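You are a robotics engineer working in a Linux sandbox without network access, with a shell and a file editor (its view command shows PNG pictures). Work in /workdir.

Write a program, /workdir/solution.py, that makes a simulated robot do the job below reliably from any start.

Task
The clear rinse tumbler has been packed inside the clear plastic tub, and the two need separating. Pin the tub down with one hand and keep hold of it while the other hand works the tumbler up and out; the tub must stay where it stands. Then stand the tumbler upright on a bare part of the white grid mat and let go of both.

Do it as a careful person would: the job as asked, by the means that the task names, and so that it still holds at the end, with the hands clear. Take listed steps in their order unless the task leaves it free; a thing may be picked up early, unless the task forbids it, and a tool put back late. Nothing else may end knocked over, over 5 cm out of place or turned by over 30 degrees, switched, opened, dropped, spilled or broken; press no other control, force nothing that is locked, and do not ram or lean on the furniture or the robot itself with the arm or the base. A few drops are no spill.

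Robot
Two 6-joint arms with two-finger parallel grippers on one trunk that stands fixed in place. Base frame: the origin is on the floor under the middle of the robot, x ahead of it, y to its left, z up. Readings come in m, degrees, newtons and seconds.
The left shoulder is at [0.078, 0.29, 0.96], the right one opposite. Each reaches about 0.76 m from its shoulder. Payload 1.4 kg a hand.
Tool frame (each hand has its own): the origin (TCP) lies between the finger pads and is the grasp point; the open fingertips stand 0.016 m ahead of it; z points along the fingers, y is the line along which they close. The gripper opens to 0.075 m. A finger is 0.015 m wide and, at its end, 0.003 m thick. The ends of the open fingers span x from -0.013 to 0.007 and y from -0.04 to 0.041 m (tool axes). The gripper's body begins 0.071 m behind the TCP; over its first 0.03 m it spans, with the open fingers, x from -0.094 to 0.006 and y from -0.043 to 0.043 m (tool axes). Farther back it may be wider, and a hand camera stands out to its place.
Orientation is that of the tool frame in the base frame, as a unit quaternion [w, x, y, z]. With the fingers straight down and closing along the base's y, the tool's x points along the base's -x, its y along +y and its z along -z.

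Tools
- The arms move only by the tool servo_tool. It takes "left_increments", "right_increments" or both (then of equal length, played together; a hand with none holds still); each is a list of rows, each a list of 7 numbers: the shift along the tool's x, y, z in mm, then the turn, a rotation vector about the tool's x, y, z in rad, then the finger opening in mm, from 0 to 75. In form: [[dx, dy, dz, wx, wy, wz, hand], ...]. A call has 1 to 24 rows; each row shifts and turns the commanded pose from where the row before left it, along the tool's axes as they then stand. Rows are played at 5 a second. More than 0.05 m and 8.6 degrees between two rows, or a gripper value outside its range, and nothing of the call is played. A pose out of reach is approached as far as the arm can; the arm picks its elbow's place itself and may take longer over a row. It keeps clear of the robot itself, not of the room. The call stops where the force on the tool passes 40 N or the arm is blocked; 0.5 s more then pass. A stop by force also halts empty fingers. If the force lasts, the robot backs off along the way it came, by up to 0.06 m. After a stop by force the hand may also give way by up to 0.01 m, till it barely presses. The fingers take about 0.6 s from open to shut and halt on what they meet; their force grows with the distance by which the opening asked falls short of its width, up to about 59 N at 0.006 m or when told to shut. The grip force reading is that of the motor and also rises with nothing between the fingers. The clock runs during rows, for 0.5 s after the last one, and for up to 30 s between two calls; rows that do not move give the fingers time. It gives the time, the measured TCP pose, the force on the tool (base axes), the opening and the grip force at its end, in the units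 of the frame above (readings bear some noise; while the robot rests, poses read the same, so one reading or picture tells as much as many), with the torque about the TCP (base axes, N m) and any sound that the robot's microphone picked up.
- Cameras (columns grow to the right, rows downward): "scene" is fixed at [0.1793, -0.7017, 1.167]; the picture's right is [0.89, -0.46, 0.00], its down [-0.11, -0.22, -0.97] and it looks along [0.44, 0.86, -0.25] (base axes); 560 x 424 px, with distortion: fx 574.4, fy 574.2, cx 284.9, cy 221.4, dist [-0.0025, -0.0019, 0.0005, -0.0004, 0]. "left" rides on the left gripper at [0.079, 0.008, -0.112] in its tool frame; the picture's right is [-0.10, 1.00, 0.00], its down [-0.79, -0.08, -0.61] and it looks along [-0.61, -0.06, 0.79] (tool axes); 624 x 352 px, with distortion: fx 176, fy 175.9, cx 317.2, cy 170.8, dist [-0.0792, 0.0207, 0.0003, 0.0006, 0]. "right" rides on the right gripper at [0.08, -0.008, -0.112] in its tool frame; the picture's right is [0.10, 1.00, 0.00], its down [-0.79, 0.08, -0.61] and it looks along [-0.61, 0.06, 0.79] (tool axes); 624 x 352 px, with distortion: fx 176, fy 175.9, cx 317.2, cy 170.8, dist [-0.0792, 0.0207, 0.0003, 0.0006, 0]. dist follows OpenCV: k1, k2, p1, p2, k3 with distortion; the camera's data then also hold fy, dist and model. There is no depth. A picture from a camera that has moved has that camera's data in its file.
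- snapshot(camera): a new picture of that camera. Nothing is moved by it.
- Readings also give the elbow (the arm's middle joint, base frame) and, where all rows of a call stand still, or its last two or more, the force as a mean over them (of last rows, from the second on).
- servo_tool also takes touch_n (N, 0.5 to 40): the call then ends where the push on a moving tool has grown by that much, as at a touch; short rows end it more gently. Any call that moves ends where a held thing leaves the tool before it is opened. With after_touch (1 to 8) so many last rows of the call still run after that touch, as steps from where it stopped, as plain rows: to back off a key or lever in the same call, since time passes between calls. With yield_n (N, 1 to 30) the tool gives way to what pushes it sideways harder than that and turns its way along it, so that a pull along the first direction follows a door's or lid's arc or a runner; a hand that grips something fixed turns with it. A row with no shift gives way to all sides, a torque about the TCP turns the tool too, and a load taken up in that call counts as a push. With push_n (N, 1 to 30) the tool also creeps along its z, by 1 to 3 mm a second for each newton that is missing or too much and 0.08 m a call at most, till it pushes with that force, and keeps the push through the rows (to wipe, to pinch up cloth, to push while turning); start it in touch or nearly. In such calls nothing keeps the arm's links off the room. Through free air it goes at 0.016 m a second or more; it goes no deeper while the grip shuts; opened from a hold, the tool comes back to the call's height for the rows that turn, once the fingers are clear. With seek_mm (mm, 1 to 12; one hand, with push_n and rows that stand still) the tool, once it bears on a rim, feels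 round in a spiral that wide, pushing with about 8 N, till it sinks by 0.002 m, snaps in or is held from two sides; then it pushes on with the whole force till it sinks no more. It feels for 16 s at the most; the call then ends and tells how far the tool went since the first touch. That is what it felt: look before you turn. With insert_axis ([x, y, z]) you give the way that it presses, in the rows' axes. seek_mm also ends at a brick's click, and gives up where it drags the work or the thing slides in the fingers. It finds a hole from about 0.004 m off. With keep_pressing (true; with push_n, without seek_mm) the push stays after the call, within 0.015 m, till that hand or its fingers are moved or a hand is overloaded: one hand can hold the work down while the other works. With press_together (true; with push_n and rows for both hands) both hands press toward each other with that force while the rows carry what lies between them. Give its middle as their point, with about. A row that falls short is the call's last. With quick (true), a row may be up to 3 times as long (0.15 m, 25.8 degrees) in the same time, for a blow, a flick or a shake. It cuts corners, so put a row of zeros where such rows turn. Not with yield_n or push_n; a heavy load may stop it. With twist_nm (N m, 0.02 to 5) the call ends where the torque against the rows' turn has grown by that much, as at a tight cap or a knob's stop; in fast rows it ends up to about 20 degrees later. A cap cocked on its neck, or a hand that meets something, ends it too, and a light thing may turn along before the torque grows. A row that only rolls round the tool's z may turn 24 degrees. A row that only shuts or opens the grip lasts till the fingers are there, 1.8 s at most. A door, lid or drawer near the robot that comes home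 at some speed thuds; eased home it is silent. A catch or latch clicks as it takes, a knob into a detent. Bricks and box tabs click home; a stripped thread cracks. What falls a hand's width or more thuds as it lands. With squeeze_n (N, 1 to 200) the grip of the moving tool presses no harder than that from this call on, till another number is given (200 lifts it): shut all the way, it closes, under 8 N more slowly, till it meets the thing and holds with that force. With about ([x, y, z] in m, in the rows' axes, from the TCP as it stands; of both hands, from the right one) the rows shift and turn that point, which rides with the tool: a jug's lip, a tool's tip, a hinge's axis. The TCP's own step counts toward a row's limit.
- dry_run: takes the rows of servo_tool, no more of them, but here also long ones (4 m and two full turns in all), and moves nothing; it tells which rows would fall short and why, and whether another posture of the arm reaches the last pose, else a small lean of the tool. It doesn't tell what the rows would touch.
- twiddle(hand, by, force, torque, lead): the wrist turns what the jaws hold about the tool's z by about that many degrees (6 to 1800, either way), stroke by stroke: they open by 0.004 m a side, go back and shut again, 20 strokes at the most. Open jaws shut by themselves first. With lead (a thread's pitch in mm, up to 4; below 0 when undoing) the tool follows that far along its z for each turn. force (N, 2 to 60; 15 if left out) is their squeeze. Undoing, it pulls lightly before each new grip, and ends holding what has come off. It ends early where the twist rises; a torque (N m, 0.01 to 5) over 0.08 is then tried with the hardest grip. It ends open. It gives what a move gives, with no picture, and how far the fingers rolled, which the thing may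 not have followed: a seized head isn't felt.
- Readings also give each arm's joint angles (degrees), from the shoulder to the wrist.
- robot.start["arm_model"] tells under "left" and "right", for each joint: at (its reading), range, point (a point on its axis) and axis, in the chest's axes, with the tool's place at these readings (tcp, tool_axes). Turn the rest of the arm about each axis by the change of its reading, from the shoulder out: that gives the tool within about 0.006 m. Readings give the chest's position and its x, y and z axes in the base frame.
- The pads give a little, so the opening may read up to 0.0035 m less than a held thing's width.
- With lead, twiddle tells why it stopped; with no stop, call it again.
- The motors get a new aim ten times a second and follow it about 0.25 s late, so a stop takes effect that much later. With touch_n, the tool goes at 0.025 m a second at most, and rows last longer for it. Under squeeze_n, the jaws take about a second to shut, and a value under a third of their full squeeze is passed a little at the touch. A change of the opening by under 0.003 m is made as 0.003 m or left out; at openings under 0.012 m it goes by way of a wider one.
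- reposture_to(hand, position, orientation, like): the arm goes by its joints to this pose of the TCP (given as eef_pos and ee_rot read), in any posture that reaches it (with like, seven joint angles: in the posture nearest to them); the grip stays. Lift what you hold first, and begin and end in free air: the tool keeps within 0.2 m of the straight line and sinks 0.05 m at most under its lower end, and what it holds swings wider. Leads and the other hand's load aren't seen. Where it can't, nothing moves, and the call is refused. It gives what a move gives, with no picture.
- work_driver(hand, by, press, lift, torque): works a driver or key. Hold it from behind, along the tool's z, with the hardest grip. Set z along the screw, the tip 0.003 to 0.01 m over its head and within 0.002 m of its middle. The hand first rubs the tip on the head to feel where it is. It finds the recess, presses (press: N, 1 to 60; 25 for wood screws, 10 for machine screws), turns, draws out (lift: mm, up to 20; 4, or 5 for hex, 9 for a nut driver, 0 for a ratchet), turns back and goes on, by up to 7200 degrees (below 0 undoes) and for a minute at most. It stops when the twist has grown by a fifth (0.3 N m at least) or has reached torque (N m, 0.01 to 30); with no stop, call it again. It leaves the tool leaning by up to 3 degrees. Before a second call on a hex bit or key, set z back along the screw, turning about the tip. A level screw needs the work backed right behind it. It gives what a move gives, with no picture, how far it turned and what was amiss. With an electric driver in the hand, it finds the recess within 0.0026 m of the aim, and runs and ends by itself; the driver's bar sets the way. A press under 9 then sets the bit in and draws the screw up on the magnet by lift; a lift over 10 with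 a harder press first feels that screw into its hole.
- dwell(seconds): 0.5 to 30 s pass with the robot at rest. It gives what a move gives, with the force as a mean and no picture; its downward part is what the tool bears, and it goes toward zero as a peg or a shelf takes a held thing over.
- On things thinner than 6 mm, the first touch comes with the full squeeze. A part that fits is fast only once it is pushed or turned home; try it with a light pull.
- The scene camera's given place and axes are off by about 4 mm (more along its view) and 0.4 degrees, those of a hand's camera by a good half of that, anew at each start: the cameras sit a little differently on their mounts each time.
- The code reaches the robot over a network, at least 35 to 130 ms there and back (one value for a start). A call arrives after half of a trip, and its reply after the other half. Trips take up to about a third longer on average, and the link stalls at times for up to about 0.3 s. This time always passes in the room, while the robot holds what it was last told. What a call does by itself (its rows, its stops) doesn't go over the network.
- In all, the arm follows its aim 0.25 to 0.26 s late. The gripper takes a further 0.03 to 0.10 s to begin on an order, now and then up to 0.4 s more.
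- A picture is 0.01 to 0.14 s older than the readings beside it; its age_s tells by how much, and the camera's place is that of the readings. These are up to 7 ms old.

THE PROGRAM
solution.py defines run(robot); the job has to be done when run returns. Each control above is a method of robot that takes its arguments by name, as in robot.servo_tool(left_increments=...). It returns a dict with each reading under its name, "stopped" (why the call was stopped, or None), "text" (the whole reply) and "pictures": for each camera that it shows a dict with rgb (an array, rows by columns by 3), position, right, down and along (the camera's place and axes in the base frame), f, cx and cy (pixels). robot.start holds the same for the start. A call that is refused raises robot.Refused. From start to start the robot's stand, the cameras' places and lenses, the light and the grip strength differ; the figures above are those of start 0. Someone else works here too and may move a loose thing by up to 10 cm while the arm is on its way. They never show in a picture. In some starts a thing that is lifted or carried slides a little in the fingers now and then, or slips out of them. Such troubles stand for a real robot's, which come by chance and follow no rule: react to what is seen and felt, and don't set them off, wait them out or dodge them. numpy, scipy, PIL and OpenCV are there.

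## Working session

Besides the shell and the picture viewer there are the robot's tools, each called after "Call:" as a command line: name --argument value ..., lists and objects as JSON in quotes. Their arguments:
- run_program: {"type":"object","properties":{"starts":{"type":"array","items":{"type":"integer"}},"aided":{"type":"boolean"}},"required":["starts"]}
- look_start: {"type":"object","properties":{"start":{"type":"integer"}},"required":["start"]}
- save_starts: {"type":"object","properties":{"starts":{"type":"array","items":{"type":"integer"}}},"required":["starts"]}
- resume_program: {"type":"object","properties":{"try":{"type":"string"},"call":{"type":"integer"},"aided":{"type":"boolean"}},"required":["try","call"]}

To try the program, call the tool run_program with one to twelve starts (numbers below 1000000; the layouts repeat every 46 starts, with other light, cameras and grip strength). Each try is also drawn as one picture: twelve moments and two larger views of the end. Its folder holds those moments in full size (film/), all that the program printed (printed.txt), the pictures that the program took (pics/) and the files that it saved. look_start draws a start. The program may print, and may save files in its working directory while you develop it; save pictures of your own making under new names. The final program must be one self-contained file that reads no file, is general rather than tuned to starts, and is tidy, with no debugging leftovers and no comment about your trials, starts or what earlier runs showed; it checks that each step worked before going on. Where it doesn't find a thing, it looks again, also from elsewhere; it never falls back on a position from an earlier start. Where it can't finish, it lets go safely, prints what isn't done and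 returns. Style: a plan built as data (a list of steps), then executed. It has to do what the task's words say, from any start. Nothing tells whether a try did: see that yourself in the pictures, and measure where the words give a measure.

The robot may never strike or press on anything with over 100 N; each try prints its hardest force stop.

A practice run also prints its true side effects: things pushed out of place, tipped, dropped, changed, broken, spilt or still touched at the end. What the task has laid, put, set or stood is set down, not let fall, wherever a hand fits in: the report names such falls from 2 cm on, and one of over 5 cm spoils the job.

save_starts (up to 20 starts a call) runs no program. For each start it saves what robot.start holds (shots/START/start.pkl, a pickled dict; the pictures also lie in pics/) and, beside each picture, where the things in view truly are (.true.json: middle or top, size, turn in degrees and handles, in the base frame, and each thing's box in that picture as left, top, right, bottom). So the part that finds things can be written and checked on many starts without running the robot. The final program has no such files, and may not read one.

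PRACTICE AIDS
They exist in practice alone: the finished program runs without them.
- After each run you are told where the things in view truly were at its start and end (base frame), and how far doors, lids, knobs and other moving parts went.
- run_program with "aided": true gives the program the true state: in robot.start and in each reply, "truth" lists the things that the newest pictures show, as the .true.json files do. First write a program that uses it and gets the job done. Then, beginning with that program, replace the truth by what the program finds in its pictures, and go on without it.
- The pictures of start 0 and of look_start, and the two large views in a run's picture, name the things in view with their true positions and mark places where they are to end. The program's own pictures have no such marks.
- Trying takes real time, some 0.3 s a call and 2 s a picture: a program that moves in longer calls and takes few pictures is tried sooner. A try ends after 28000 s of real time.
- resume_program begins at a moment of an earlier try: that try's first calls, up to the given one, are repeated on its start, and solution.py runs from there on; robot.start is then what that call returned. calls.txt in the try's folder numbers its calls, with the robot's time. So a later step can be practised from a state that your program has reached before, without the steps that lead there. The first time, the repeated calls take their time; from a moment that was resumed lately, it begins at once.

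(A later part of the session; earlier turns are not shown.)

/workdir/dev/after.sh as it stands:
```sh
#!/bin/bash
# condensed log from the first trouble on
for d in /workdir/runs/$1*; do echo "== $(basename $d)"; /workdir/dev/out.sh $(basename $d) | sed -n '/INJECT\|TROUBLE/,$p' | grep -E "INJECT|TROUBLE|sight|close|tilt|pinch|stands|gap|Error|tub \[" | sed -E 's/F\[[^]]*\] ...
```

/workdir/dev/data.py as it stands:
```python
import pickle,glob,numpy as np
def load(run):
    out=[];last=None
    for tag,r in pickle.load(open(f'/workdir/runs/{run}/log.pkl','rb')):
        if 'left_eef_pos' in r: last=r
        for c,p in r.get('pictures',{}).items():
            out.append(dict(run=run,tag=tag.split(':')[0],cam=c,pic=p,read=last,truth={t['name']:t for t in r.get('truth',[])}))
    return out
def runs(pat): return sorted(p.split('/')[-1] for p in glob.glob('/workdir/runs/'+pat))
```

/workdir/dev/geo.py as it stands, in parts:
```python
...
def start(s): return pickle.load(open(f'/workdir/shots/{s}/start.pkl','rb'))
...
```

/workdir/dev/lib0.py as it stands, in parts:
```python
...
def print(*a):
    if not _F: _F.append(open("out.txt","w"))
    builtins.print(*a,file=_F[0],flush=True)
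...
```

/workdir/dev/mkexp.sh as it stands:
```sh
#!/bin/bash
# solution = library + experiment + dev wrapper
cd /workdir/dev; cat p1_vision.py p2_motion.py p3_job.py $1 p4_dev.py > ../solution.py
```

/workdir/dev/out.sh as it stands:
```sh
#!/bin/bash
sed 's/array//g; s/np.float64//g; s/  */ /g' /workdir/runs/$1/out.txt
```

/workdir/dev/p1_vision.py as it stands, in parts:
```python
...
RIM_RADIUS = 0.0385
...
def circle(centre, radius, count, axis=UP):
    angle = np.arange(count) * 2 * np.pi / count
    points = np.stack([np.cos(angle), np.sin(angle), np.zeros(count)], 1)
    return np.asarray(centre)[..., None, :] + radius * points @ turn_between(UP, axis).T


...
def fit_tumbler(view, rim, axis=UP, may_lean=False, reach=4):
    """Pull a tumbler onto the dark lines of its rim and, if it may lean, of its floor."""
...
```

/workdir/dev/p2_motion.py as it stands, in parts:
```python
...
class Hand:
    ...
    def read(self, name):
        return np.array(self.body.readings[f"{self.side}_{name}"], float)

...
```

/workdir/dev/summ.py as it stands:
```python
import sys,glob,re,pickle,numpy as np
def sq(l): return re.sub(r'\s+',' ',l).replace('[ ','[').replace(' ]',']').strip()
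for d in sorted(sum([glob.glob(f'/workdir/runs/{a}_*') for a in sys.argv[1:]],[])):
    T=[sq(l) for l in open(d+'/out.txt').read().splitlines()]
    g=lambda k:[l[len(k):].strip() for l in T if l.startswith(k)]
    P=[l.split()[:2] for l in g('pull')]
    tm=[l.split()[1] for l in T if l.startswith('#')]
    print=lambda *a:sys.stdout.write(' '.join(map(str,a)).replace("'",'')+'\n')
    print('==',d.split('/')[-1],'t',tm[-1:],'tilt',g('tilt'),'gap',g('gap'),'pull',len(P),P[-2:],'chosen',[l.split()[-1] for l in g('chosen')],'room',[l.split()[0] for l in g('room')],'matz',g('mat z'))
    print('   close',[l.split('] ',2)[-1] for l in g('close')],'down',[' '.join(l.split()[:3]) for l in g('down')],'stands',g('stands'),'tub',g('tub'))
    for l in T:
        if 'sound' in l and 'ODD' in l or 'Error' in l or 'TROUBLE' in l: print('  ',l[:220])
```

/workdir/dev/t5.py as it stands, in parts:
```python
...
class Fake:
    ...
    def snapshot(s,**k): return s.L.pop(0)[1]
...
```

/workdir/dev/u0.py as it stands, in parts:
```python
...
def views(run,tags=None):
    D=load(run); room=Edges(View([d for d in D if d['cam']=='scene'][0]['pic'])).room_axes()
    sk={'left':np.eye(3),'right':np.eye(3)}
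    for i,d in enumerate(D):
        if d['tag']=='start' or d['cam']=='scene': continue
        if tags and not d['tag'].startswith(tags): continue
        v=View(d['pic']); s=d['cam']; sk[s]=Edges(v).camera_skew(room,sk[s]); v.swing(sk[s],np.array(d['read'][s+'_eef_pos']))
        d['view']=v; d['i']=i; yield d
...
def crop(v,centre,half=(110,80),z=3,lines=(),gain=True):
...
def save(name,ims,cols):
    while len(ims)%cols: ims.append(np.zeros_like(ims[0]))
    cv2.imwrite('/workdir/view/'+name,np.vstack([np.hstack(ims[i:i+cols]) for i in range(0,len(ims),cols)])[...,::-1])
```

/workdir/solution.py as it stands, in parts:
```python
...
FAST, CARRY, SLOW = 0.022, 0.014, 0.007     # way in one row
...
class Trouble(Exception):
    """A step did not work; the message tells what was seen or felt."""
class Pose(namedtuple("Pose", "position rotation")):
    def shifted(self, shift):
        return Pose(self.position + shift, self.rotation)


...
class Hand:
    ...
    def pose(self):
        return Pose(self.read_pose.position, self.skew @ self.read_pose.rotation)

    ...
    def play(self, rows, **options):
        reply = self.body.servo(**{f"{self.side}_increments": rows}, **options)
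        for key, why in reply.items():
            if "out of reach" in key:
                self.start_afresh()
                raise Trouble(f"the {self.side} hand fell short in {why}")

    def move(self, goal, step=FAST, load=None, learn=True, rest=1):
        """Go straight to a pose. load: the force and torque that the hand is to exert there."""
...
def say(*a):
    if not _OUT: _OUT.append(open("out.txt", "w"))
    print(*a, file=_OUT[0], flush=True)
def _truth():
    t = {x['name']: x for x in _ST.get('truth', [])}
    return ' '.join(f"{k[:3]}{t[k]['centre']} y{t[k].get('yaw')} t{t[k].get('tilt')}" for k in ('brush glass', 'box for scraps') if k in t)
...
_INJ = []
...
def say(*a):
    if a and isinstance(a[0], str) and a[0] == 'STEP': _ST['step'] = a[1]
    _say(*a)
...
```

Call:
run_program --starts '[153,156,157,158,160,161]' --aided true

```text
start 153: the program ran to its end; ended at 291 s after 119 calls; force stops 0; side effects: brush glass tipped; picture: runs/033_start153/film.png
truly, at the start (base frame, m): box for scraps middle [0.495, -0.03, 0.79], turned 90.0 degrees; brush glass middle [0.495, -0.005, 0.811], turned 90.0 degrees; grid mat middle [0.704, 0.049, 0.761], turned 90.0 degrees; lid middle [0.42, -0.27, 0.773], turned 90.0 degrees; lid of the pale pink ink cube middle [0.653, 0.26, 0.778], turned 102.0 degrees; pale pink ink cube middle [0.653, 0.26, 0.772], turned 102.0 degrees
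truly, at the end (base frame, m): box for scraps middle [0.499, -0.027, 0.79], turned 91.0 degrees; brush glass middle [0.505, -0.003, 0.841], turned 91.0 degrees; grid mat middle [0.704, 0.049, 0.761], turned 90.0 degrees; lid middle [0.42, -0.27, 0.773], turned 90.0 degrees; lid of the blush ink cube middle [0.696, -0.207, 0.776], turned 60.0 degrees; blush ink cube middle [0.696, -0.207, 0.77], turned 60.0 degrees; lid of the pale pink ink cube middle [0.653, 0.26, 0.778], turned 102.0 degrees; pale pink ink cube middle [0.653, 0.26, 0.772], turned 102.0 degrees; lid of the clear case of red inks middle [0.739, -0.231, 0.781], turned to -0.0 degrees (shut 0.0, open 150.0); sheet of card with two stamped lilies middle [0.736, -0.005, 0.762], its own corners [[0.874, -0.115, 0.762], [0.877, 0.101, 0.762], [0.598, 0.105, 0.762], [0.594, -0.11, 0.762]], 100% lying open; clear case of red inks middle [0.731, -0.226, 0.766], turned 60.0 degrees; sealed pack of lily dies middle [0.663, 0.296, 0.762], turned 86.0 degrees; lid of the vermilion ink cube middle [0.756, -0.241, 0.776], turned 150.0 degrees; vermilion ink cube middle [0.756, -0.241, 0.77], turned 150.0 degrees; oblong acrylic block middle [0.738, 0.152, 0.767], turned 82.0 degrees; solid lily stamp middle [0.705, 0.328, 0.763], turned 22.0 degrees
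truly, parts that move: lid of the clear case of red inks turns from 0 (shut) to 150 (open) degrees: -0 at the start, -0 to -0 on the way, -0 at the end
Could not carry it to the mat: injected.
Could not find the tumbler: no standing tumbler is to be seen.
Could not find the tumbler: no standing tumbler is to be seen.
Could not find the tumbler: no standing tumbler is to be seen.
Could not find the tumbler: no standing tumbler is to be seen.
Could not find the tumbler: no standing tumbler is to be seen.
Could not find the tumbler: no standing tumbler is to be seen.
Not done: find the tumbler, find a bare part of the mat, reach for the tumbler, pin the tub, take hold of the tumbler, draw the tumbler out, carry it to the mat, set it down, let go of the tumbler, let go of the tub, make sure that the tub is where it stood.

start 156: the program ran to its end; ended at 165 s after 87 calls; force stops 0; side effects: none; picture: runs/033_start156/film.png
truly, at the start (base frame, m): box for scraps middle [0.445, -0.08, 0.79], turned 90.0 degrees; brush glass middle [0.445, -0.055, 0.811], turned 90.0 degrees; grid mat middle [0.654, -0.001, 0.761], turned 90.0 degrees; lid middle [0.37, -0.32, 0.773], turned 90.0 degrees; lid of the blush ink cube middle [0.646, -0.257, 0.776], turned 60.0 degrees; lid of the pale pink ink cube middle [0.603, 0.21, 0.778], turned 102.0 degrees; blush ink cube middle [0.646, -0.257, 0.77], turned 60.0 degrees; pale pink ink cube middle [0.603, 0.21, 0.772], turned 102.0 degrees
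truly, at the end (base frame, m): box for scraps middle [0.446, -0.082, 0.79], turned 90.0 degrees; brush glass middle [0.553, 0.118, 0.808], turned 76.0 degrees; grid mat middle [0.654, -0.001, 0.761], turned 90.0 degrees; lid of the pale pink ink cube middle [0.603, 0.21, 0.778], turned 102.0 degrees; pale pink ink cube middle [0.603, 0.21, 0.772], turned 102.0 degrees; lid middle [0.37, -0.32, 0.773], turned 90.0 degrees; sealed pack of lily dies middle [0.613, 0.246, 0.762], turned 86.0 degrees; oblong acrylic block middle [0.688, 0.102, 0.767], turned 82.0 degrees; lid of the blush ink cube middle [0.646, -0.257, 0.776], turned 60.0 degrees; solid lily stamp middle [0.655, 0.278, 0.763], turned 22.0 degrees; blush ink cube middle [0.646, -0.257, 0.77], turned 60.0 degrees; lily shading stamp middle [0.722, 0.27, 0.775], turned -66.0 degrees; square acrylic block middle [0.721, 0.27, 0.768], turned 114.0 degrees; sheet of card with two stamped lilies middle [0.686, -0.055, 0.762], its own corners [[0.824, -0.165, 0.762], [0.827, 0.051, 0.762], [0.548, 0.055, 0.762], [0.544, -0.16, 0.762]], 100% lying open; lid of the clear case of red inks middle [0.689, -0.281, 0.781], turned to -0.0 degrees (shut 0.0, open 150.0); long border stamp middle [0.762, 0.156, 0.765], turned 62.0 degrees
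truly, parts that move: lid of the clear case of red inks turns from 0 (shut) to 150 (open) degrees: -0 at the start, -0 to -0 on the way, -0 at the end
Could not carry it to the mat: injected.
The tumbler stands on the mat and the tub is where it stood.

start 157: the program ran to its end; ended at 109 s after 62 calls; force stops 0; side effects: none; picture: runs/033_start157/film.png
truly, at the start (base frame, m): box for scraps middle [0.445, -0.03, 0.79], turned 90.0 degrees; brush glass middle [0.445, -0.005, 0.811], turned 90.0 degrees; grid mat middle [0.654, 0.05, 0.761], turned 90.0 degrees; lid middle [0.37, -0.27, 0.773], turned 90.0 degrees; lid of the pale pink ink cube middle [0.603, 0.26, 0.778], turned 102.0 degrees; pale pink ink cube middle [0.603, 0.26, 0.772], turned 102.0 degrees; lid of the blush ink cube middle [0.646, -0.206, 0.776], turned 60.0 degrees; blush ink cube middle [0.646, -0.206, 0.77], turned 60.0 degrees; sealed pack of lily dies middle [0.613, 0.297, 0.762], turned 86.0 degrees; bar magnet middle [0.492, -0.461, 0.769], turned 90.0 degrees
truly, at the end (base frame, m): box for scraps middle [0.443, -0.022, 0.79], turned 93.0 degrees; brush glass middle [0.574, 0.169, 0.808], turned 99.0 degrees; grid mat middle [0.654, 0.05, 0.761], turned 90.0 degrees; lid of the pale pink ink cube middle [0.603, 0.26, 0.778], turned 102.0 degrees; pale pink ink cube middle [0.603, 0.26, 0.772], turned 102.0 degrees; lid middle [0.37, -0.27, 0.773], turned 90.0 degrees; sealed pack of lily dies middle [0.613, 0.297, 0.762], turned 86.0 degrees; oblong acrylic block middle [0.688, 0.152, 0.767], turned 83.0 degrees; solid lily stamp middle [0.655, 0.328, 0.763], turned 22.0 degrees; lid of the blush ink cube middle [0.646, -0.206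, 0.776], turned 60.0 degrees; blush ink cube middle [0.646, -0.206, 0.77], turned 60.0 degrees; lily shading stamp middle [0.721, 0.32, 0.775], turned -66.0 degrees; square acrylic block middle [0.721, 0.32, 0.768], turned 114.0 degrees; long border stamp middle [0.762, 0.206, 0.765], turned 62.0 degrees; sheet of card with two stamped lilies middle [0.686, -0.004, 0.762], its own corners [[0.824, -0.115, 0.762], [0.827, 0.101, 0.762], [0.548, 0.106, 0.762], [0.544, -0.11, 0.762]], 100% lying open; lid of the clear case of red inks middle [0.689, -0.231, 0.781], turned to -0.0 degrees (shut 0.0, open 150.0)
truly, parts that move: lid of the clear case of red inks turns from 0 (shut) to 150 (open) degrees: -0 at the start, -0 to -0 on the way, -0 at the end; clear door of the stamping platform turns from 0 (shut) to 170 (open) degrees: -0.3 at the start, -0.3 to -0.3 on the way, -0.3 at the end
Could not draw the tumbler out: injected.
The tumbler stands on the mat and the tub is where it stood.

start 158: the program ran to its end; ended at 167 s after 88 calls; force stops 0; side effects: none; picture: runs/033_start158/film.png
truly, at the start (base frame, m): box for scraps middle [0.495, -0.03, 0.79], turned 90.0 degrees; brush glass middle [0.495, -0.005, 0.811], turned 90.0 degrees; grid mat middle [0.704, 0.049, 0.761], turned 90.0 degrees; lid middle [0.42, -0.27, 0.773], turned 90.0 degrees
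truly, at the end (base frame, m): box for scraps middle [0.5, -0.023, 0.79], turned 90.0 degrees; brush glass middle [0.619, 0.164, 0.808], turned 93.0 degrees; grid mat middle [0.704, 0.049, 0.761], turned 90.0 degrees; lid of the pale pink ink cube middle [0.653, 0.26, 0.778], turned 102.0 degrees; pale pink ink cube middle [0.653, 0.26, 0.772], turned 102.0 degrees; sealed pack of lily dies middle [0.663, 0.296, 0.762], turned 86.0 degrees; lid middle [0.42, -0.27, 0.773], turned 90.0 degrees; oblong acrylic block middle [0.738, 0.152, 0.767], turned 82.0 degrees; solid lily stamp middle [0.705, 0.328, 0.763], turned 22.0 degrees; lid of the blush ink cube middle [0.696, -0.207, 0.776], turned 60.0 degrees; lily shading stamp middle [0.772, 0.32, 0.775], turned -66.0 degrees; blush ink cube middle [0.696, -0.207, 0.77], turned 60.0 degrees; square acrylic block middle [0.771, 0.32, 0.768], turned 114.0 degrees; long border stamp middle [0.812, 0.206, 0.765], turned 62.0 degrees; bud cluster stamp middle [0.832, 0.193, 0.764], turned 62.0 degrees; short border stamp middle [0.83, 0.162, 0.764], turned 152.0 degrees
truly, parts that move: lid of the clear case of red inks turns from 0 (shut) to 150 (open) degrees: -0 at the start, -0 to -0 on the way, -0 at the end
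Could not draw the tumbler out: injected.
The tumbler stands on the mat and the tub is where it stood.

start 160: the program ran to its end; ended at 147 s after 81 calls; force stops 0; side effects: none; picture: runs/033_start160/film.png
truly, at the start (base frame, m): box for scraps middle [0.445, 0.02, 0.79], turned 90.0 degrees; brush glass middle [0.445, 0.045, 0.811], turned 90.0 degrees; grid mat middle [0.654, 0.1, 0.761], turned 90.0 degrees; lid middle [0.37, -0.22, 0.773], turned 90.0 degrees; lid of the pale pink ink cube middle [0.603, 0.31, 0.778], turned 102.0 degrees; pale pink ink cube middle [0.603, 0.31, 0.772], turned 102.0 degrees; sealed pack of lily dies middle [0.613, 0.347, 0.762], turned 86.0 degrees
truly, at the end (base frame, m): box for scraps middle [0.452, 0.026, 0.79], turned 90.0 degrees; brush glass middle [0.574, 0.216, 0.808], turned 79.0 degrees; grid mat middle [0.654, 0.1, 0.761], turned 90.0 degrees; lid of the pale pink ink cube middle [0.603, 0.31, 0.778], turned 102.0 degrees; pale pink ink cube middle [0.603, 0.31, 0.772], turned 102.0 degrees; sealed pack of lily dies middle [0.613, 0.347, 0.762], turned 86.0 degrees; lid middle [0.37, -0.22, 0.773], turned 90.0 degrees; oblong acrylic block middle [0.688, 0.202, 0.767], turned 83.0 degrees; solid lily stamp middle [0.654, 0.378, 0.763], turned 22.0 degrees; lid of the blush ink cube middle [0.646, -0.156, 0.776], turned 60.0 degrees; lily shading stamp middle [0.721, 0.37, 0.775], turned -66.0 degrees; blush ink cube middle [0.646, -0.156, 0.77], turned 60.0 degrees; square acrylic block middle [0.721, 0.37, 0.768], turned 114.0 degrees; long border stamp middle [0.762, 0.256, 0.765], turned 62.0 degrees; bud cluster stamp middle [0.782, 0.243, 0.764], turned 62.0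 degrees; short border stamp middle [0.78, 0.212, 0.764], turned 152.0 degrees
truly, parts that move: lid of the clear case of red inks turns from 0 (shut) to 150 (open) degrees: -0 at the start, -0 to -0 on the way, -0 at the end; clear door of the stamping platform turns from 0 (shut) to 170 (open) degrees: -0.3 at the start, -0.3 to -0.3 on the way, -0.3 at the end
Could not draw the tumbler out: injected.
The tumbler stands on the mat and the tub is where it stood.

start 161: the program ran to its end; ended at 148 s after 83 calls; force stops 0; side effects: none; picture: runs/033_start161/film.png
truly, at the start (base frame, m): box for scraps middle [0.445, -0.08, 0.79], turned 90.0 degrees; brush glass middle [0.445, -0.055, 0.811], turned 90.0 degrees; grid mat middle [0.654, -0.001, 0.761], turned 90.0 degrees; lid middle [0.37, -0.32, 0.773], turned 90.0 degrees; lid of the pale pink ink cube middle [0.603, 0.21, 0.778], turned 102.0 degrees; pale pink ink cube middle [0.603, 0.21, 0.772], turned 102.0 degrees; lid of the blush ink cube middle [0.646, -0.257, 0.776], turned 60.0 degrees; blush ink cube middle [0.646, -0.257, 0.77], turned 60.0 degrees
truly, at the end (base frame, m): box for scraps middle [0.446, -0.081, 0.79], turned 89.0 degrees; brush glass middle [0.567, 0.115, 0.808], turned 77.0 degrees; grid mat middle [0.654, -0.001, 0.761], turned 90.0 degrees; lid of the pale pink ink cube middle [0.603, 0.21, 0.778], turned 102.0 degrees; pale pink ink cube middle [0.603, 0.21, 0.772], turned 102.0 degrees; sealed pack of lily dies middle [0.613, 0.246, 0.762], turned 86.0 degrees; lid middle [0.37, -0.32, 0.773], turned 90.0 degrees; oblong acrylic block middle [0.688, 0.102, 0.767], turned 82.0 degrees; solid lily stamp middle [0.655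, 0.278, 0.763], turned 22.0 degrees; lid of the blush ink cube middle [0.646, -0.257, 0.776], turned 60.0 degrees; blush ink cube middle [0.646, -0.257, 0.77], turned 60.0 degrees; lily shading stamp middle [0.722, 0.27, 0.775], turned -66.0 degrees; square acrylic block middle [0.721, 0.27, 0.768], turned 114.0 degrees; long border stamp middle [0.762, 0.156, 0.765], turned 62.0 degrees; bud cluster stamp middle [0.782, 0.143, 0.764], turned 62.0 degrees; sheet of card with two stamped lilies middle [0.686, -0.055, 0.762], its own corners [[0.824, -0.165, 0.762], [0.827, 0.051, 0.762], [0.548, 0.055, 0.762], [0.544, -0.16, 0.762]], 100% lying open
truly, parts that move: lid of the clear case of red inks turns from 0 (shut) to 150 (open) degrees: -0 at the start, -0 to -0 on the way, -0 at the end
Could not draw the tumbler out: injected.
The tumbler stands on the mat and the tub is where it stood.
```

```bash
cd /workdir; dev/after.sh 033 16; python dev/summ.py 033 | cut -c1-330 | grep -v TROUBLE; for r in runs/033*; do grep -E "tubfit| r pinch" $r/out.txt | sed 's/  */ /g' | cut -c1-170| head -3; done
```

```text
== 033_start153
INJECT over tub bru[0.49, -0.001, 0.885] y97.0 t3 box[0.496, -0.027, 0.79] y91.0 t0
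INJECT w 0.0 bru[0.503, -0.003, 0.841] y91.0 t44 box[0.497, -0.027, 0.79] y90.0 t0
TROUBLE carry it to the mat injected
TROUBLE find the tumbler no standing tumbler is to be seen
TROUBLE find the tumbler no standing tumbler is to be seen
TROUBLE find the tumbler no standing tumbler is to be seen
TROUBLE find the tumbler no standing tumbler is to be seen
TROUBLE find the tumbler no standing tumbler is to be seen
TROUBLE find the tumbler no standing tumbler is to be seen
== 033_start156
INJECT over tub bru[0.442, -0.053, 0.89] y75.0 t4 box[0.446, -0.081, 0.79] y89.0 t0
INJECT w 0.0 bru[0.447, -0.045, 0.823] y75.0 t19 box[0.446, -0.081, 0.79] y90.0 t0
TROUBLE carry it to the mat injected
 sight [ 0.4437 -0.0355 0.8756] [-0.6 18.6] 1.02
 sight [ 0.4451 -0.0331 0.8744] [-0.1 18. ] 0.97
 tilt 32.0
 close [ 0.4444 -0.0335 0.8743] [ 0.5 18.3] 0.92 [-0.7 -0.4 -0.2]
 #53 101.7 l pinch [ 0.4417 -0.0042 0.8518]  w0.0048 g47.0 bru[0.445, -0.046, 0.824] y68.0 t22 box[0.446, -0.081, 0.79] y90.0 t0
 gap 99
 sight [0.5562 0.1139 0.8601] [-4.2 0.9] 0.93
 stands [-14.3 0.4 0.3] 4.3
 tub [-2. -3. 0.] 0.67
== 033_start157
INJECT loose bru[0.449, -0.003, 0.839] y86.0 t3 box[0.448, -0.029, 0.79] y90.0 t0
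INJECT w 0.006 bru[0.445, -0.006, 0.824] y87.0 t1 box[0.446, -0.03, 0.79] y92.0 t0
TROUBLE draw the tumbler out injected
 sight [0.5801 0.1681 0.8522] [-0. -0.] 0.83
 stands [ 9.6 -2.4 -1.1] 0.0
 tub [-5. 4.5 0. ] 0.7
== 033_start158
INJECT half bru[0.495, 0.002, 0.842] y95.0 t0 box[0.496, -0.026, 0.79] y90.0 t0
INJECT w 0.0 bru[0.496, 0.002, 0.823] y97.0 t0 box[0.496, -0.026, 0.79] y90.0 t0
TROUBLE draw the tumbler out injected
 sight [ 0.4926 -0.0084 0.8844] [-0. -0.] 0.79
 sight [ 0.493 -0.0068 0.8857] [-0. -0.] 0.91
 tilt 36.0
 close [ 0.4931 -0.0072 0.8833] [-0. 0.] 0.96 [ 0.1 -0.4 -2.4]
 #53 99.9 l pinch [0.4924 0.031 0.8675]  w0.0054 g52.5 bru[0.496, 0.004, 0.823] y96.0 t3 box[0.497, -0.026, 0.79] y90.0 t0
 gap 99
 sight [0.6191 0.16 0.871 ] [-0. 0.] 0.77
 stands [-5.4 -3. 4.8] 0.0
 tub [4.5 5. 0. ] 0.69
== 033_start160
INJECT loose bru[0.449, 0.048, 0.84] y85.0 t4 box[0.448, 0.024, 0.79] y90.0 t0
INJECT w 0.0 bru[0.449, 0.045, 0.823] y83.0 t1 box[0.449, 0.023, 0.79] y90.0 t0
TROUBLE draw the tumbler out injected
 sight [0.4529 0.0409 0.8706] [ 0. -0.] 0.52
 sight [0.4498 0.041 0.8733] [-0. -0.] 0.81
 tilt 32.0
 close [0.4497 0.0384 0.8714] [-0. -0.] 0.88 [-0. -2.6 -1.9]
 #51 95.6 l pinch [0.445 0.0778 0.8579]  w0.0054 g54.7 bru[0.45, 0.046, 0.824] y80.0 t3 box[0.45, 0.024, 0.79] y89.0 t0
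 gap 63
 sight [0.5747 0.2111 0.8587] [-0. 0.] 0.72
 stands [-0.3 -2.9 1.3] 0.0
 tub [3. 2. 0.] 0.59
== 033_start161
INJECT half bru[0.443, -0.053, 0.857] y85.0 t3 box[0.445, -0.081, 0.79] y89.0 t0
INJECT w 0.0 bru[0.447, -0.048, 0.822] y84.0 t10 box[0.446, -0.081, 0.79] y89.0 t0
TROUBLE draw the tumbler out injected
 sight [ 0.4419 -0.0551 0.8811] [1. 9.5] 1.0
 sight [ 0.4429 -0.0519 0.8818] [1.3 9.5] 0.96
 tilt 32.0
 close [ 0.4432 -0.0525 0.8802] [1.4 9.8] 1.0 [ 0.3 -0.6 -1.6]
 #51 92.4 l pinch [ 0.4398 -0.0166 0.8602]  w0.0049 g52.9 bru[0.447, -0.047, 0.823] y80.0 t14 box[0.446, -0.081, 0.79] y89.0 t0
 gap 99
 sight [0.5618 0.1029 0.8667] [-0. 0.] 0.85
 stands [-7.2 -4.6 2.3] 0.0
 tub [-2. -3.5 0. ] 0.65
== 033_start153 t [291.0] tilt [44.0] gap [63] pull 12 [[6.0, 20.0], [6.0, 30.2]] chosen [0.0585] room [] matz []
   close [0.84 [0.4 -0.3 -1.8], 0.72 [-6.5 -6.9 8.2], 0.71 [0.4 -1.7 1.2]] down [] stands [] tub [fit [0.4959 -0.0184 0.7538] [-0.049 -0.999] 0.46, fit [0.5002 -0.0186 0.7518] [-0. -1.] 0.58]
== 033_start156 t [164.7] tilt [32.0, 32.0] gap [48, 99] pull 21 [[4.0, 25.6], [4.0, 28.3]] chosen [0.0597] room [0.0525] matz [0.7693 0.7678]
   close [0.96 [0. -1. -0.3], 0.71 [7.3 9.8 -8.2], 0.75 [0.2 -1.6 1.1], 0.92 [-0.7 -0.4 -0.2]] down [3 0.1 0.7, 8 0.2 0.0, 13 1.5 0.6, 18 3.1 4.8, 23 6.1 9.0] stands [[-14.3 0.4 0.3] 4.3] tub [fit [0.4428 -0.0778 0.766] [-0.012 -1.] 0.69, fit [0.4396 -0.0845 0.7681] [-0. -1.] 0.71, [-2. -3. 0.] 0.67]
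== 033_start157 t [109.4] tilt [32.0] gap [57] pull 12 [[6.0, 16.6], [6.0, 27.9]] chosen [0.06] room [0.0528] matz [0.7615 0.7613]
   close [0.88 [0.2 0.1 -1.1], 0.83 [-3.8 0.3 3.9], 0.78 [2. -1.8 -0.4]] down [3 0.1 -0.8, 8 -0.2 4.4, 13 2.9 8.7, 18 4.6 12.9] stands [[9.6 -2.4 -1.1] 0.0] tub [fit [0.4523 -0.0278 0.7581] [-0. -1.] 0.72, fit [0.4517 -0.028 0.7603] [-0. -1.] 0.72, [-5. 4.5 0.] 0.7]
== 033_start158 t [166.9] tilt [36.0, 36.0] gap [66, 99] pull 24 [[5.0, 22.0], [5.0, 25.3]] chosen [0.0593] room [0.0568] matz [0.78 0.7743]
   close [1.0 [-0.4 -0.2 -1.2], 0.82 [6.3 13.3 -15.9], 0.72 [0.1 -0. -0.8], 0.96 [0.1 -0.4 -2.4]] down [3 1.1 -0.9, 8 3.9 3.4, 13 5.3 7.9] stands [[-5.4 -3. 4.8] 0.0] tub [fit [0.4935 -0.0368 0.7689] [-0.051 -0.999] 0.47, fit [0.4918 -0.0405 0.7762] [-0.013 -1.] 0.49, [4.5 5. 0.] 0.69]
== 033_start160 t [146.6] tilt [32.0, 32.0] gap [54, 63] pull 20 [[4.0, 20.5], [4.0, 25.2]] chosen [0.0588] room [0.0539] matz [0.7686 0.7654]
   close [0.84 [-1.1 -0.5 -1.], 0.83 [2.7 10.7 -4.1], 0.8 [0.2 0.5 0.5], 0.88 [-0. -2.6 -1.9]] down [3 0.8 0.7, 8 4.1 5.5, 13 6.1 9.8] stands [[-0.3 -2.9 1.3] 0.0] tub [fit [0.4443 0.0178 0.7609] [-0.017 -1.] 0.69, fit [0.4453 0.0156 0.7645] [0.01 -1.] 0.69, [3. 2. 0.] 0.59]
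== 033_start161 t [147.7] tilt [32.0, 32.0] gap [48, 99] pull 20 [[4.0, 23.9], [4.0, 30.2]] chosen [0.0593] room [0.0545] matz [0.7763 0.7724]
   close [0.96 [-0.4 -1.4 0.2], 0.87 [9.9 9.7 -15.1], 0.79 [-0.4 0.2 0.4], 1.0 [0.3 -0.6 -1.6]] down [3 -0.3 -0.6, 8 0.7 -1.4, 13 1.8 3.2, 18 4.6 8.0] stands [[-7.2 -4.6 2.3] 0.0] tub [fit [0.4412 -0.0838 0.7676] [-0.021 -1.] 0.73, fit [0.4375 -0.0924 0.7724] [-0.007 -1.] 0.69, [-2. -3.5 0.] 0.65]
 tubfit [ 0.4959 -0.0184 0.7538] [-0.049 -0.999] 0.46
 tubfit [ 0.5002 -0.0186 0.7518] [-0. -1.] 0.58
 #21 35.1 r pinch [ 0.4867 -0.1009 0.8066] F[-2.2, -0.7, 2.2] w0.006 g47.5 bru[0.495, 0.0, 0.814] y91.0 t4 box[0.495, -0.027, 0.791] y91.0 t0
 tubfit [ 0.4428 -0.0778 0.766 ] [-0.012 -1. ] 0.69
 tubfit [ 0.4396 -0.0845 0.7681] [-0. -1.] 0.71
 #21 35.5 r pinch [ 0.436 -0.152 0.8055] F[-0.7, -0.5, 1.0] w0.0065 g49.7 bru[0.448, -0.055, 0.812] y88.0 t0 box[0.447, -0.08, 0.79] y88.0 t0
 tubfit [ 0.4523 -0.0278 0.7581] [-0. -1.] 0.72
 tubfit [ 0.4517 -0.028 0.7603] [-0. -1.] 0.72
 #21 34.3 r pinch [ 0.4397 -0.1047 0.8072] F[-3.3, -0.4, 0.4] w0.0067 g45.0 bru[0.448, -0.003, 0.812] y88.0 t0 box[0.447, -0.028, 0.79] y88.0 t0
 tubfit [ 0.4935 -0.0368 0.7689] [-0.051 -0.999] 0.47
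 tubfit [ 0.4918 -0.0405 0.7762] [-0.013 -1. ] 0.49
 #23 38.6 r pinch [ 0.4878 -0.101 0.8057] F[-1.6, -2.2, 2.3] w0.006 g52.3 bru[0.495, -0.002, 0.812] y90.0 t0 box[0.495, -0.027, 0.79] y90.0 t0
 tubfit [0.4443 0.0178 0.7609] [-0.017 -1. ] 0.69
 tubfit [0.4453 0.0156 0.7645] [ 0.01 -1. ] 0.69
 #21 34.6 r pinch [ 0.4371 -0.0487 0.8052] F[-3.0, -1.5, 1.6] w0.0067 g47.0 bru[0.448, 0.048, 0.812] y88.0 t0 box[0.447, 0.023, 0.79] y88.0 t0
 tubfit [ 0.4412 -0.0838 0.7676] [-0.021 -1. ] 0.73
 tubfit [ 0.4375 -0.0924 0.7724] [-0.007 -1. ] 0.69
 #21 33.8 r pinch [ 0.4349 -0.1585 0.8052] F[-0.6, -1.2, 1.4] w0.0059 g48.4 bru[0.445, -0.055, 0.812] y90.0 t0 box[0.445, -0.08, 0.79] y90.0 t0
```

```bash
cd /workdir; dev/out.sh 033_start153 | sed -n '/INJECT/,$p' | cut -c1-200 | head -14; dev/out.sh 033_start157 | sed -n '/INJECT/,$p' | cut -c1-200 | head -14; cat > dev/u7.py <<'EOF'
exec(open('/workdir/dev/u0.py').read())
ims=[]
for run in ('033_start153',):
    V=list(views(run));k=[i for i,d in enumerate(V) if d['truth'].get('brush glass',{}).get('tilt',0)>30][0]
    for d in V[k:k+6]:
        v=d['view'];T=d['truth'].get('brush glass')
        c=np.array(T['centre']);ax=np.array([np.sin(.77),0,np.cos(.77)])
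        fs=[fit_tumbler(v,c+.046*ax+[dx,dy,0],ax,True,6) for dx in(-.005,0,.005,.01) for dy in(0,.005,.01)];f=[max(fs,key=lambda t:t.score)]
        print(run,d['i'],v.position,[(t.rim-.046*t.axis,np.degrees(np.arcsin(t.axis[:2])).round(),round(t.score,2)) for t in f])
        ims.append(crop(v,c,half=(100,80),z=2,lines=[(circle(t.rim,RIM_RADIUS,16,t.axis),(255,0,0)) for t in f]))
save('a.png',ims,3)
EOF
OMP_NUM_THREADS=1 python dev/u7.py
```

```text
INJECT over tub bru[0.49, -0.001, 0.885] y97.0 t3 box[0.496, -0.027, 0.79] y91.0 t0
INJECT w 0.0 bru[0.503, -0.003, 0.841] y91.0 t44 box[0.497, -0.027, 0.79] y90.0 t0
TROUBLE carry it to the mat injected
 #41 79.1 l move [0.5071 0.0373 0.9323] e[ 4.9 -3. 9.2] [-1.1 -1.5 -0.2] F[1.9, -0.9, 0.2] w0.0 g39.6 bru[0.503, -0.003, 0.841] y91.0 t44 box[0.497, -0.027, 0.79] y90.0 t0
 #42 80.7 l open [0.5072 0.0375 0.9323] F[1.8, -2.5, 0.4] w0.026 g0.1 bru[0.503, -0.003, 0.841] y91.0 t44 box[0.497, -0.027, 0.79] y90.0 t0
STEP find the tumbler
 look left skew [-0.3 -6.3 -0.9]
 #44 85.2 l move [0.5373 0.0462 0.9637] e[ 2.8 -0.3 -6.3] [0.1 0.2 0.2] F[6.5, -4.4, 2.7] w0.026 g0.1 bru[0.503, -0.003, 0.841] y91.0 t44 box[0.497, -0.027, 0.79] y90.0 t0
 look left skew [-2.4 -7.8 -1. ]
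 #46 90.4 l move [0.4792 0.0438 0.9835] e[ 4.7 -2.7 13.5] [-2.6 -3. -0.6] F[-5.9, 4.2, -3.4] w0.026 g0.0 bru[0.503, -0.003, 0.841] y91.0 t44 box[0.497, -0.027, 0.79] y91.0 t0
 look left skew [ 2.9 1.2 -1. ]
 #48 96.0 l move [0.3872 0.1403 0.9673] e[-2.8 0.3 -2.7] [1.1 1.6 0.1] F[5.9, -3.6, 2.3] w0.026 g0.1 bru[0.503, -0.003, 0.841] y91.0 t44 box[0.497, -0.027, 0.79] y91.0 t0
 look left skew [-0.1 -3.9 -1.3]
 #50 101.2 l move [0.329 0.1801 1.0001] e[-1. 0.1 0.1] [-0.1 0.2 0.1] F[2.4, -1.6, 0.8] w0.026 g0.1 bru[0.503, -0.003, 0.841] y91.0 t44 box[0.497, -0.027, 0.79] y91.0 t0
INJECT loose bru[0.449, -0.003, 0.839] y86.0 t3 box[0.448, -0.029, 0.79] y90.0 t0
INJECT w 0.006 bru[0.445, -0.006, 0.824] y87.0 t1 box[0.446, -0.03, 0.79] y92.0 t0
TROUBLE draw the tumbler out injected
STEP carry it to the mat
 #39 75.9 l move [0.4443 0.0331 0.9172] e[-5.4 0.9 -3. ] [ 0.7 1.2 -0.8] F[-0.3, 0.0, -5.1] w0.004 g38.1 bru[0.445, -0.006, 0.867] y95.0 t1 box[0.441, -0.022, 0.793] y93.0 t2
 #40 77.4 l move [0.445 0.0339 0.9397] e[ 0.7 0.8 -0.7] [0.3 0.2 0.4] F[0.2, -0.4, -5.2] w0.004 g38.3 bru[0.448, -0.005, 0.889] y97.0 t2 box[0.441, -0.022, 0.793] y92.0 t2
 #41 79.8 l move [0.5053 0.1277 0.9423] e[-0.8 0.4 1.9] [-0.1 -0.3 0.6] F[-5.3, 2.3, -3.9] w0.004 g38.3 bru[0.508, 0.088, 0.894] y97.0 t2 box[0.441, -0.022, 0.793] y92.0 t2
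 look left skew [ 1.7 -1.5 -1.7]
 room 0.0528 0.7618 [0.575 0.172 0.7618]
 #43 82.4 l move [0.5666 0.2068 0.9408] e[ 0.5 -0.5 0.4] [-0.1 -0.1 -0.2] F[-0.9, 0.3, -2.3] w0.004 g37.9 bru[0.57, 0.168, 0.893] y97.0 t3 box[0.441, -0.022, 0.793] y92.0 t2
STEP set it down
 #44 84.0 l move [0.5663 0.2088 0.8991] e[0.2 1.5 3.5] [ 0.2 -0.2 0.1] F[-0.4, 0.2, -0.3] w0.004 g38.3 bru[0.57, 0.171, 0.851] y97.0 t3 box[0.442, -0.022, 0.793] y92.0 t2
 look left skew [ 2. -2.3 -1.6]
 mat z 0.7615 0.7613
033_start153 11 [0.37  0.051 0.946] [(array([ 0.498, -0.003,  0.841]), array([44.,  0.]), 0.0)]
033_start153 12 [0.407 0.056 1.006] [(array([0.497, 0.002, 0.842]), array([39.,  3.]), 0.07)]
033_start153 13 [0.354 0.051 1.043] [(array([ 0.498, -0.003,  0.841]), array([44.,  0.]), 0.0)]
033_start153 14 [0.263 0.151 1.028] [(array([ 0.498, -0.003,  0.841]), array([44.,  0.]), 0.0)]
033_start153 15 [0.209 0.19  1.069] [(array([ 0.498, -0.003,  0.841]), array([44.,  0.]), 0.0)]
033_start153 16 [0.349 0.188 1.038] [(array([ 0.498, -0.003,  0.841]), array([44.,  0.]), 0.0)]
```

View /workdir/view/a.png

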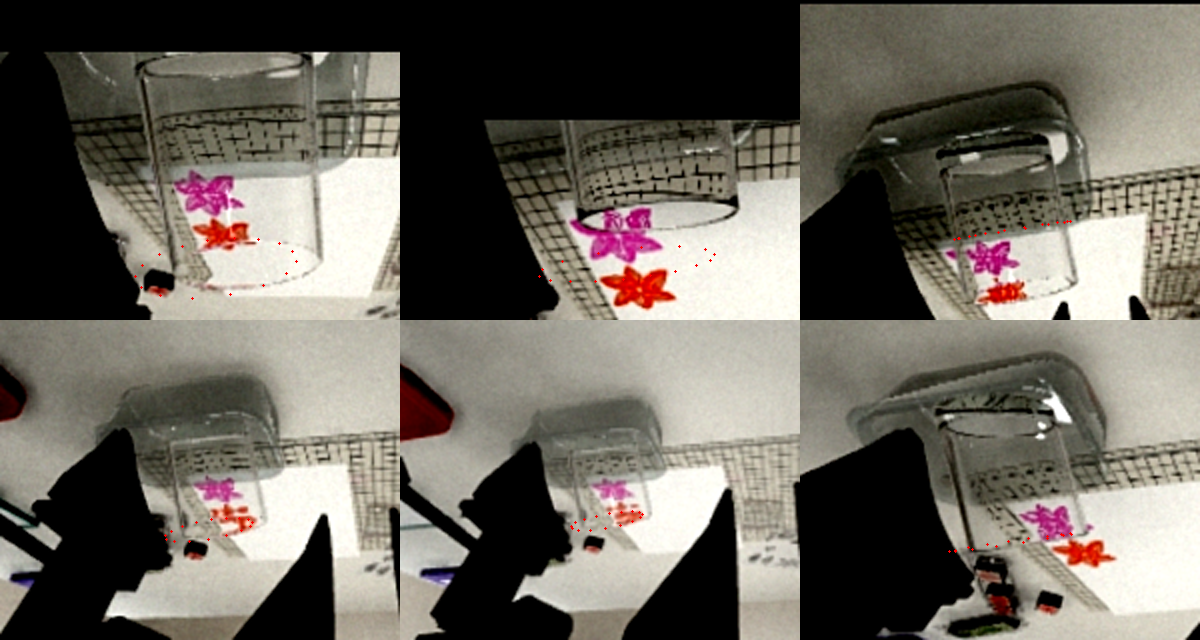

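```bash
cd /workdir; cat > dev/e10.py <<'EOF'

_job_run = run
def run(robot):
    import os, re
    n = int(re.search(r'start(\d+)', os.getcwd()).group(1))
    def drop(job):
        h = job.picker
        say('INJECT', _truth())
        h.opening = 0.016
        h.play([[0] * 6 + [16]] * 3)
        h.move(h.pose.shifted(np.array([0, -0.022 - 0.006 * (n % 3), -0.006])), SLOW, np.zeros(6), learn=False)
        h.body.robot.snapshot(camera='scene')
        say('INJECT w', h.width, _truth())
        raise Trouble('injected')
    _INJ.append(('loose', drop))
    _job_run(robot)
EOF
dev/mkexp.sh e10.py; python -m py_compile solution.py; rm -rf __pycache__
```

```text
(no output)
```

Call:
run_program --starts '[153,163,164,167]' --aided true

```text
start 153: the program ran to its end; ended at 163 s after 87 calls; force stops 0; side effects: none; picture: runs/034_start153/film.png
truly, at the start (base frame, m): box for scraps middle [0.495, -0.03, 0.79], turned 90.0 degrees; brush glass middle [0.495, -0.005, 0.811], turned 90.0 degrees; grid mat middle [0.704, 0.049, 0.761], turned 90.0 degrees; lid middle [0.42, -0.27, 0.773], turned 90.0 degrees; lid of the pale pink ink cube middle [0.653, 0.26, 0.778], turned 102.0 degrees; pale pink ink cube middle [0.653, 0.26, 0.772], turned 102.0 degrees
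truly, at the end (base frame, m): box for scraps middle [0.497, -0.029, 0.79], turned 90.0 degrees; brush glass middle [0.629, 0.176, 0.808], turned 86.0 degrees; grid mat middle [0.704, 0.049, 0.761], turned 90.0 degrees; lid of the pale pink ink cube middle [0.653, 0.26, 0.778], turned 102.0 degrees; pale pink ink cube middle [0.653, 0.26, 0.772], turned 102.0 degrees; sealed pack of lily dies middle [0.663, 0.296, 0.762], turned 86.0 degrees; lid middle [0.42, -0.27, 0.773], turned 90.0 degrees; oblong acrylic block middle [0.738, 0.152, 0.767], turned 82.0 degrees; solid lily stamp middle [0.705, 0.327, 0.763], turned 22.0 degrees; lid of the blush ink cube middle [0.696, -0.207, 0.776], turned 60.0 degrees; lily shading stamp middle [0.772, 0.32, 0.775], turned -66.0 degrees; blush ink cube middle [0.696, -0.207, 0.77], turned 60.0 degrees; square acrylic block middle [0.771, 0.32, 0.768], turned 114.0 degrees; long border stamp middle [0.812, 0.206, 0.765], turned 62.0 degrees; sheet of card with two stamped lilies middle [0.736, -0.005, 0.762], its own corners [[0.874, -0.115, 0.762], [0.877, 0.101, 0.762], [0.598, 0.105, 0.762], [0.594, -0.11, 0.762]], 100% lying open; lid of the clear case of red inks middle [0.739, -0.231, 0.781], turned to -0.0 degrees (shut 0.0, open 150.0)
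truly, parts that move: lid of the clear case of red inks turns from 0 (shut) to 150 (open) degrees: -0 at the start, -0 to -0 on the way, -0 at the end
Could not draw the tumbler out: injected.
The tumbler stands on the mat and the tub is where it stood.

start 163: the program ran to its end; ended at 158 s after 88 calls; force stops 0; side effects: scrap box is still touched; picture: runs/034_start163/film.png
truly, at the start (base frame, m): box for scraps middle [0.395, -0.03, 0.79], turned 90.0 degrees; brush glass middle [0.395, -0.005, 0.811], turned 90.0 degrees; grid mat middle [0.604, 0.05, 0.761], turned 90.0 degrees; lid middle [0.32, -0.27, 0.773], turned 90.0 degrees; lid of the pale pink ink cube middle [0.553, 0.26, 0.778], turned 102.0 degrees; pale pink ink cube middle [0.553, 0.26, 0.772], turned 102.0 degrees; lid of the blush ink cube middle [0.596, -0.206, 0.776], turned 60.0 degrees; blush ink cube middle [0.596, -0.206, 0.77], turned 60.0 degrees; sealed pack of lily dies middle [0.563, 0.297, 0.762], turned 86.0 degrees
truly, at the end (base frame, m): box for scraps middle [0.398, -0.031, 0.79], turned 91.0 degrees; brush glass middle [0.398, -0.034, 0.82], turned 100.0 degrees; grid mat middle [0.604, 0.05, 0.761], turned 90.0 degrees; lid middle [0.32, -0.27, 0.773], turned 90.0 degrees; lid of the blush ink cube middle [0.596, -0.206, 0.776], turned 60.0 degrees; blush ink cube middle [0.596, -0.206, 0.77], turned 60.0 degrees; sheet of card with two stamped lilies middle [0.636, -0.004, 0.762], its own corners [[0.774, -0.114, 0.762], [0.777, 0.101, 0.762], [0.498, 0.106, 0.762], [0.494, -0.11, 0.762]], 100% lying open; clear case of red inks middle [0.631, -0.226, 0.766], turned 60.0 degrees; lid of the clear case of red inks middle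 [0.639, -0.231, 0.781], turned to -0.0 degrees (shut 0.0, open 150.0); lid of the vermilion ink cube middle [0.656, -0.241, 0.776], turned 150.0 degrees; vermilion ink cube middle [0.656, -0.241, 0.77], turned 150.0 degrees; lid of the coral ink cube middle [0.697, -0.189, 0.775], turned -46.0 degrees; coral ink cube middle [0.697, -0.189, 0.768], turned -46.0 degrees; oblong acrylic block middle [0.638, 0.152, 0.767], turned 83.0 degrees; lid of the ruby ink cube middle [0.685, -0.257, 0.776], turned -120.0 degrees; ruby ink cube middle [0.685, -0.257, 0.77], turned -120.0 degrees
truly, parts that move: lid of the clear case of red inks turns from 0 (shut) to 150 (open) degrees: -0 at the start, -0 to -0 on the way, -0 at the end; clear door of the stamping platform turns from 0 (shut) to 170 (open) degrees: -0.3 at the start, -0.3 to -0.3 on the way, -0.3 at the end
Could not draw the tumbler out: injected.
Could not reach for the tumbler: the left hand fell short in row 9 (row 9: the arm would meet the other arm; short by 0.004 m and 0.0 degrees).
Could not reach for the tumbler: the left hand fell short in row 10 (row 10: the arm would meet the other arm; short by 0.007 m and 0.0 degrees).
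Could not reach for the tumbler: the left hand fell short in row 10 (row 10: the arm would meet the other arm; short by 0.006 m and 0.0 degrees).
Could not reach for the tumbler: the left hand fell short in row 10 (row 10: the arm would meet the other arm; short by 0.005 m and 0.0 degrees).
Could not reach for the tumbler: the left hand fell short in row 9 (row 9: the arm would meet the other arm; short by 0.004 m and 0.0 degrees).
Could not reach for the tumbler: the left hand fell short in row 10 (row 10: the arm would meet the other arm; short by 0.007 m and 0.0 degrees).
Not done: reach for the tumbler, pin the tub, take hold of the tumbler, draw the tumbler out, carry it to the mat, set it down, let go of the tumbler, let go of the tub, make sure that the tub is where it stood.

start 164: the program ran to its end; ended at 182 s after 107 calls; force stops 0; side effects: none; picture: runs/034_start164/film.png
truly, at the start (base frame, m): box for scraps middle [0.445, 0.02, 0.79], turned 90.0 degrees; brush glass middle [0.445, 0.045, 0.811], turned 90.0 degrees; grid mat middle [0.654, 0.1, 0.761], turned 90.0 degrees; lid middle [0.37, -0.22, 0.773], turned 90.0 degrees; lid of the pale pink ink cube middle [0.603, 0.31, 0.778], turned 102.0 degrees; pale pink ink cube middle [0.603, 0.31, 0.772], turned 102.0 degrees
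truly, at the end (base frame, m): box for scraps middle [0.446, 0.019, 0.79], turned 91.0 degrees; brush glass middle [0.446, 0.028, 0.82], turned 95.0 degrees; grid mat middle [0.654, 0.1, 0.761], turned 90.0 degrees; lid middle [0.37, -0.22, 0.773], turned 90.0 degrees; lid of the blush ink cube middle [0.646, -0.156, 0.776], turned 60.0 degrees; blush ink cube middle [0.646, -0.156, 0.77], turned 60.0 degrees; sheet of card with two stamped lilies middle [0.686, 0.046, 0.762], its own corners [[0.824, -0.064, 0.762], [0.827, 0.151, 0.762], [0.548, 0.156, 0.762], [0.544, -0.06, 0.762]], 100% lying open; clear case of red inks middle [0.681, -0.176, 0.766], turned 60.0 degrees; lid of the clear case of red inks middle [0.689, -0.181, 0.781], turned to -0.0 degrees (shut 0.0, open 150.0); lid of the vermilion ink cube middle [0.706, -0.191, 0.776], turned 150.0 degrees; vermilion ink cube middle [0.706, -0.191, 0.77], turned 150.0 degrees; lid of the coral ink cube middle [0.747, -0.139, 0.775], turned -46.0 degrees; coral ink cube middle [0.747, -0.139, 0.768], turned -46.0 degrees; lid of the ruby ink cube middle [0.735, -0.207, 0.776], turned -120.0 degrees; ruby ink cube middle [0.735, -0.207, 0.77], turned -120.0 degrees; bar magnet middle [0.492, -0.411, 0.769], turned 90.0 degrees
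truly, parts that move: lid of the clear case of red inks turns from 0 (shut) to 150 (open) degrees: -0 at the start, -0 to -0 on the way, -0 at the end; clear door of the stamping platform turns from 0 (shut) to 170 (open) degrees: -0.3 at the start, -0.3 to -0.3 on the way, -0.3 at the end
Could not draw the tumbler out: injected.
Could not reach for the tumbler: the left hand met something above the wall.
Could not reach for the tumbler: the left hand met something above the wall.
Could not reach for the tumbler: the left hand met something above the wall.
Could not reach for the tumbler: the left hand met something above the wall.
Could not reach for the tumbler: the left hand met something above the wall.
Could not reach for the tumbler: the left hand met something above the wall.
Not done: reach for the tumbler, pin the tub, take hold of the tumbler, draw the tumbler out, carry it to the mat, set it down, let go of the tumbler, let go of the tub, make sure that the tub is where it stood.

start 167: the program ran to its end; ended at 147 s after 92 calls; force stops 0; side effects: none; picture: runs/034_start167/film.png
truly, at the start (base frame, m): box for scraps middle [0.445, 0.02, 0.79], turned 90.0 degrees; brush glass middle [0.445, 0.045, 0.811], turned 90.0 degrees; grid mat middle [0.654, 0.1, 0.761], turned 90.0 degrees; lid middle [0.37, -0.22, 0.773], turned 90.0 degrees; lid of the pale pink ink cube middle [0.603, 0.31, 0.778], turned 102.0 degrees; pale pink ink cube middle [0.603, 0.31, 0.772], turned 102.0 degrees
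truly, at the end (base frame, m): box for scraps middle [0.443, 0.022, 0.79], turned 92.0 degrees; brush glass middle [0.443, 0.022, 0.82], turned 102.0 degrees; grid mat middle [0.654, 0.1, 0.761], turned 90.0 degrees; lid middle [0.37, -0.22, 0.773], turned 90.0 degrees; lid of the blush ink cube middle [0.646, -0.156, 0.776], turned 60.0 degrees; blush ink cube middle [0.646, -0.156, 0.77], turned 60.0 degrees; sheet of card with two stamped lilies middle [0.686, 0.046, 0.762], its own corners [[0.824, -0.064, 0.762], [0.827, 0.151, 0.762], [0.548, 0.156, 0.762], [0.544, -0.06, 0.762]], 100% lying open; clear case of red inks middle [0.681, -0.176, 0.766], turned 60.0 degrees; lid of the clear case of red inks middle [0.689, -0.181, 0.781], turned to -0.0 degrees (shut 0.0, open 150.0); lid of the vermilion ink cube middle [0.706, -0.191, 0.776], turned 150.0 degrees; vermilion ink cube middle [0.706, -0.191, 0.77], turned 150.0 degrees; lid of the coral ink cube middle [0.747, -0.139, 0.775], turned -46.0 degrees; coral ink cube middle [0.747, -0.139, 0.768], turned -46.0 degrees; lid of the ruby ink cube middle [0.735, -0.207, 0.776], turned -120.0 degrees; ruby ink cube middle [0.735, -0.207, 0.77], turned -120.0 degrees; oblong acrylic block middle [0.688, 0.202, 0.767], turned 83.0 degrees
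truly, parts that move: lid of the clear case of red inks turns from 0 (shut) to 150 (open) degrees: -0 at the start, -0 to -0 on the way, -0 at the end; clear door of the stamping platform turns from 0 (shut) to 170 (open) degrees: -0.3 at the start, -0.3 to -0.3 on the way, -0.3 at the end
Could not draw the tumbler out: injected.
Could not reach for the tumbler: the left hand fell short in row 2 (row 2: the arm would meet the other arm; short by 0.004 m and 0.0 degrees).
Could not reach for the tumbler: the left hand fell short in row 3 (row 3: the arm would meet the other arm; short by 0.004 m and 0.0 degrees).
Could not reach for the tumbler: the left hand fell short in row 5 (row 5: the arm would meet the other arm; short by 0.007 m and 0.0 degrees).
Could not reach for the tumbler: the left hand fell short in row 4 (row 4: the arm would meet the other arm; short by 0.008 m and 0.0 degrees).
Could not reach for the tumbler: the left hand fell short in row 5 (row 5: the arm would meet the other arm; short by 0.01 m and 0.0 degrees).
Could not reach for the tumbler: the left hand fell short in row 4 (row 4: the arm would meet the other arm; short by 0.01 m and 0.0 degrees).
Not done: reach for the tumbler, pin the tub, take hold of the tumbler, draw the tumbler out, carry it to the mat, set it down, let go of the tumbler, let go of the tub, make sure that the tub is where it stood.
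```

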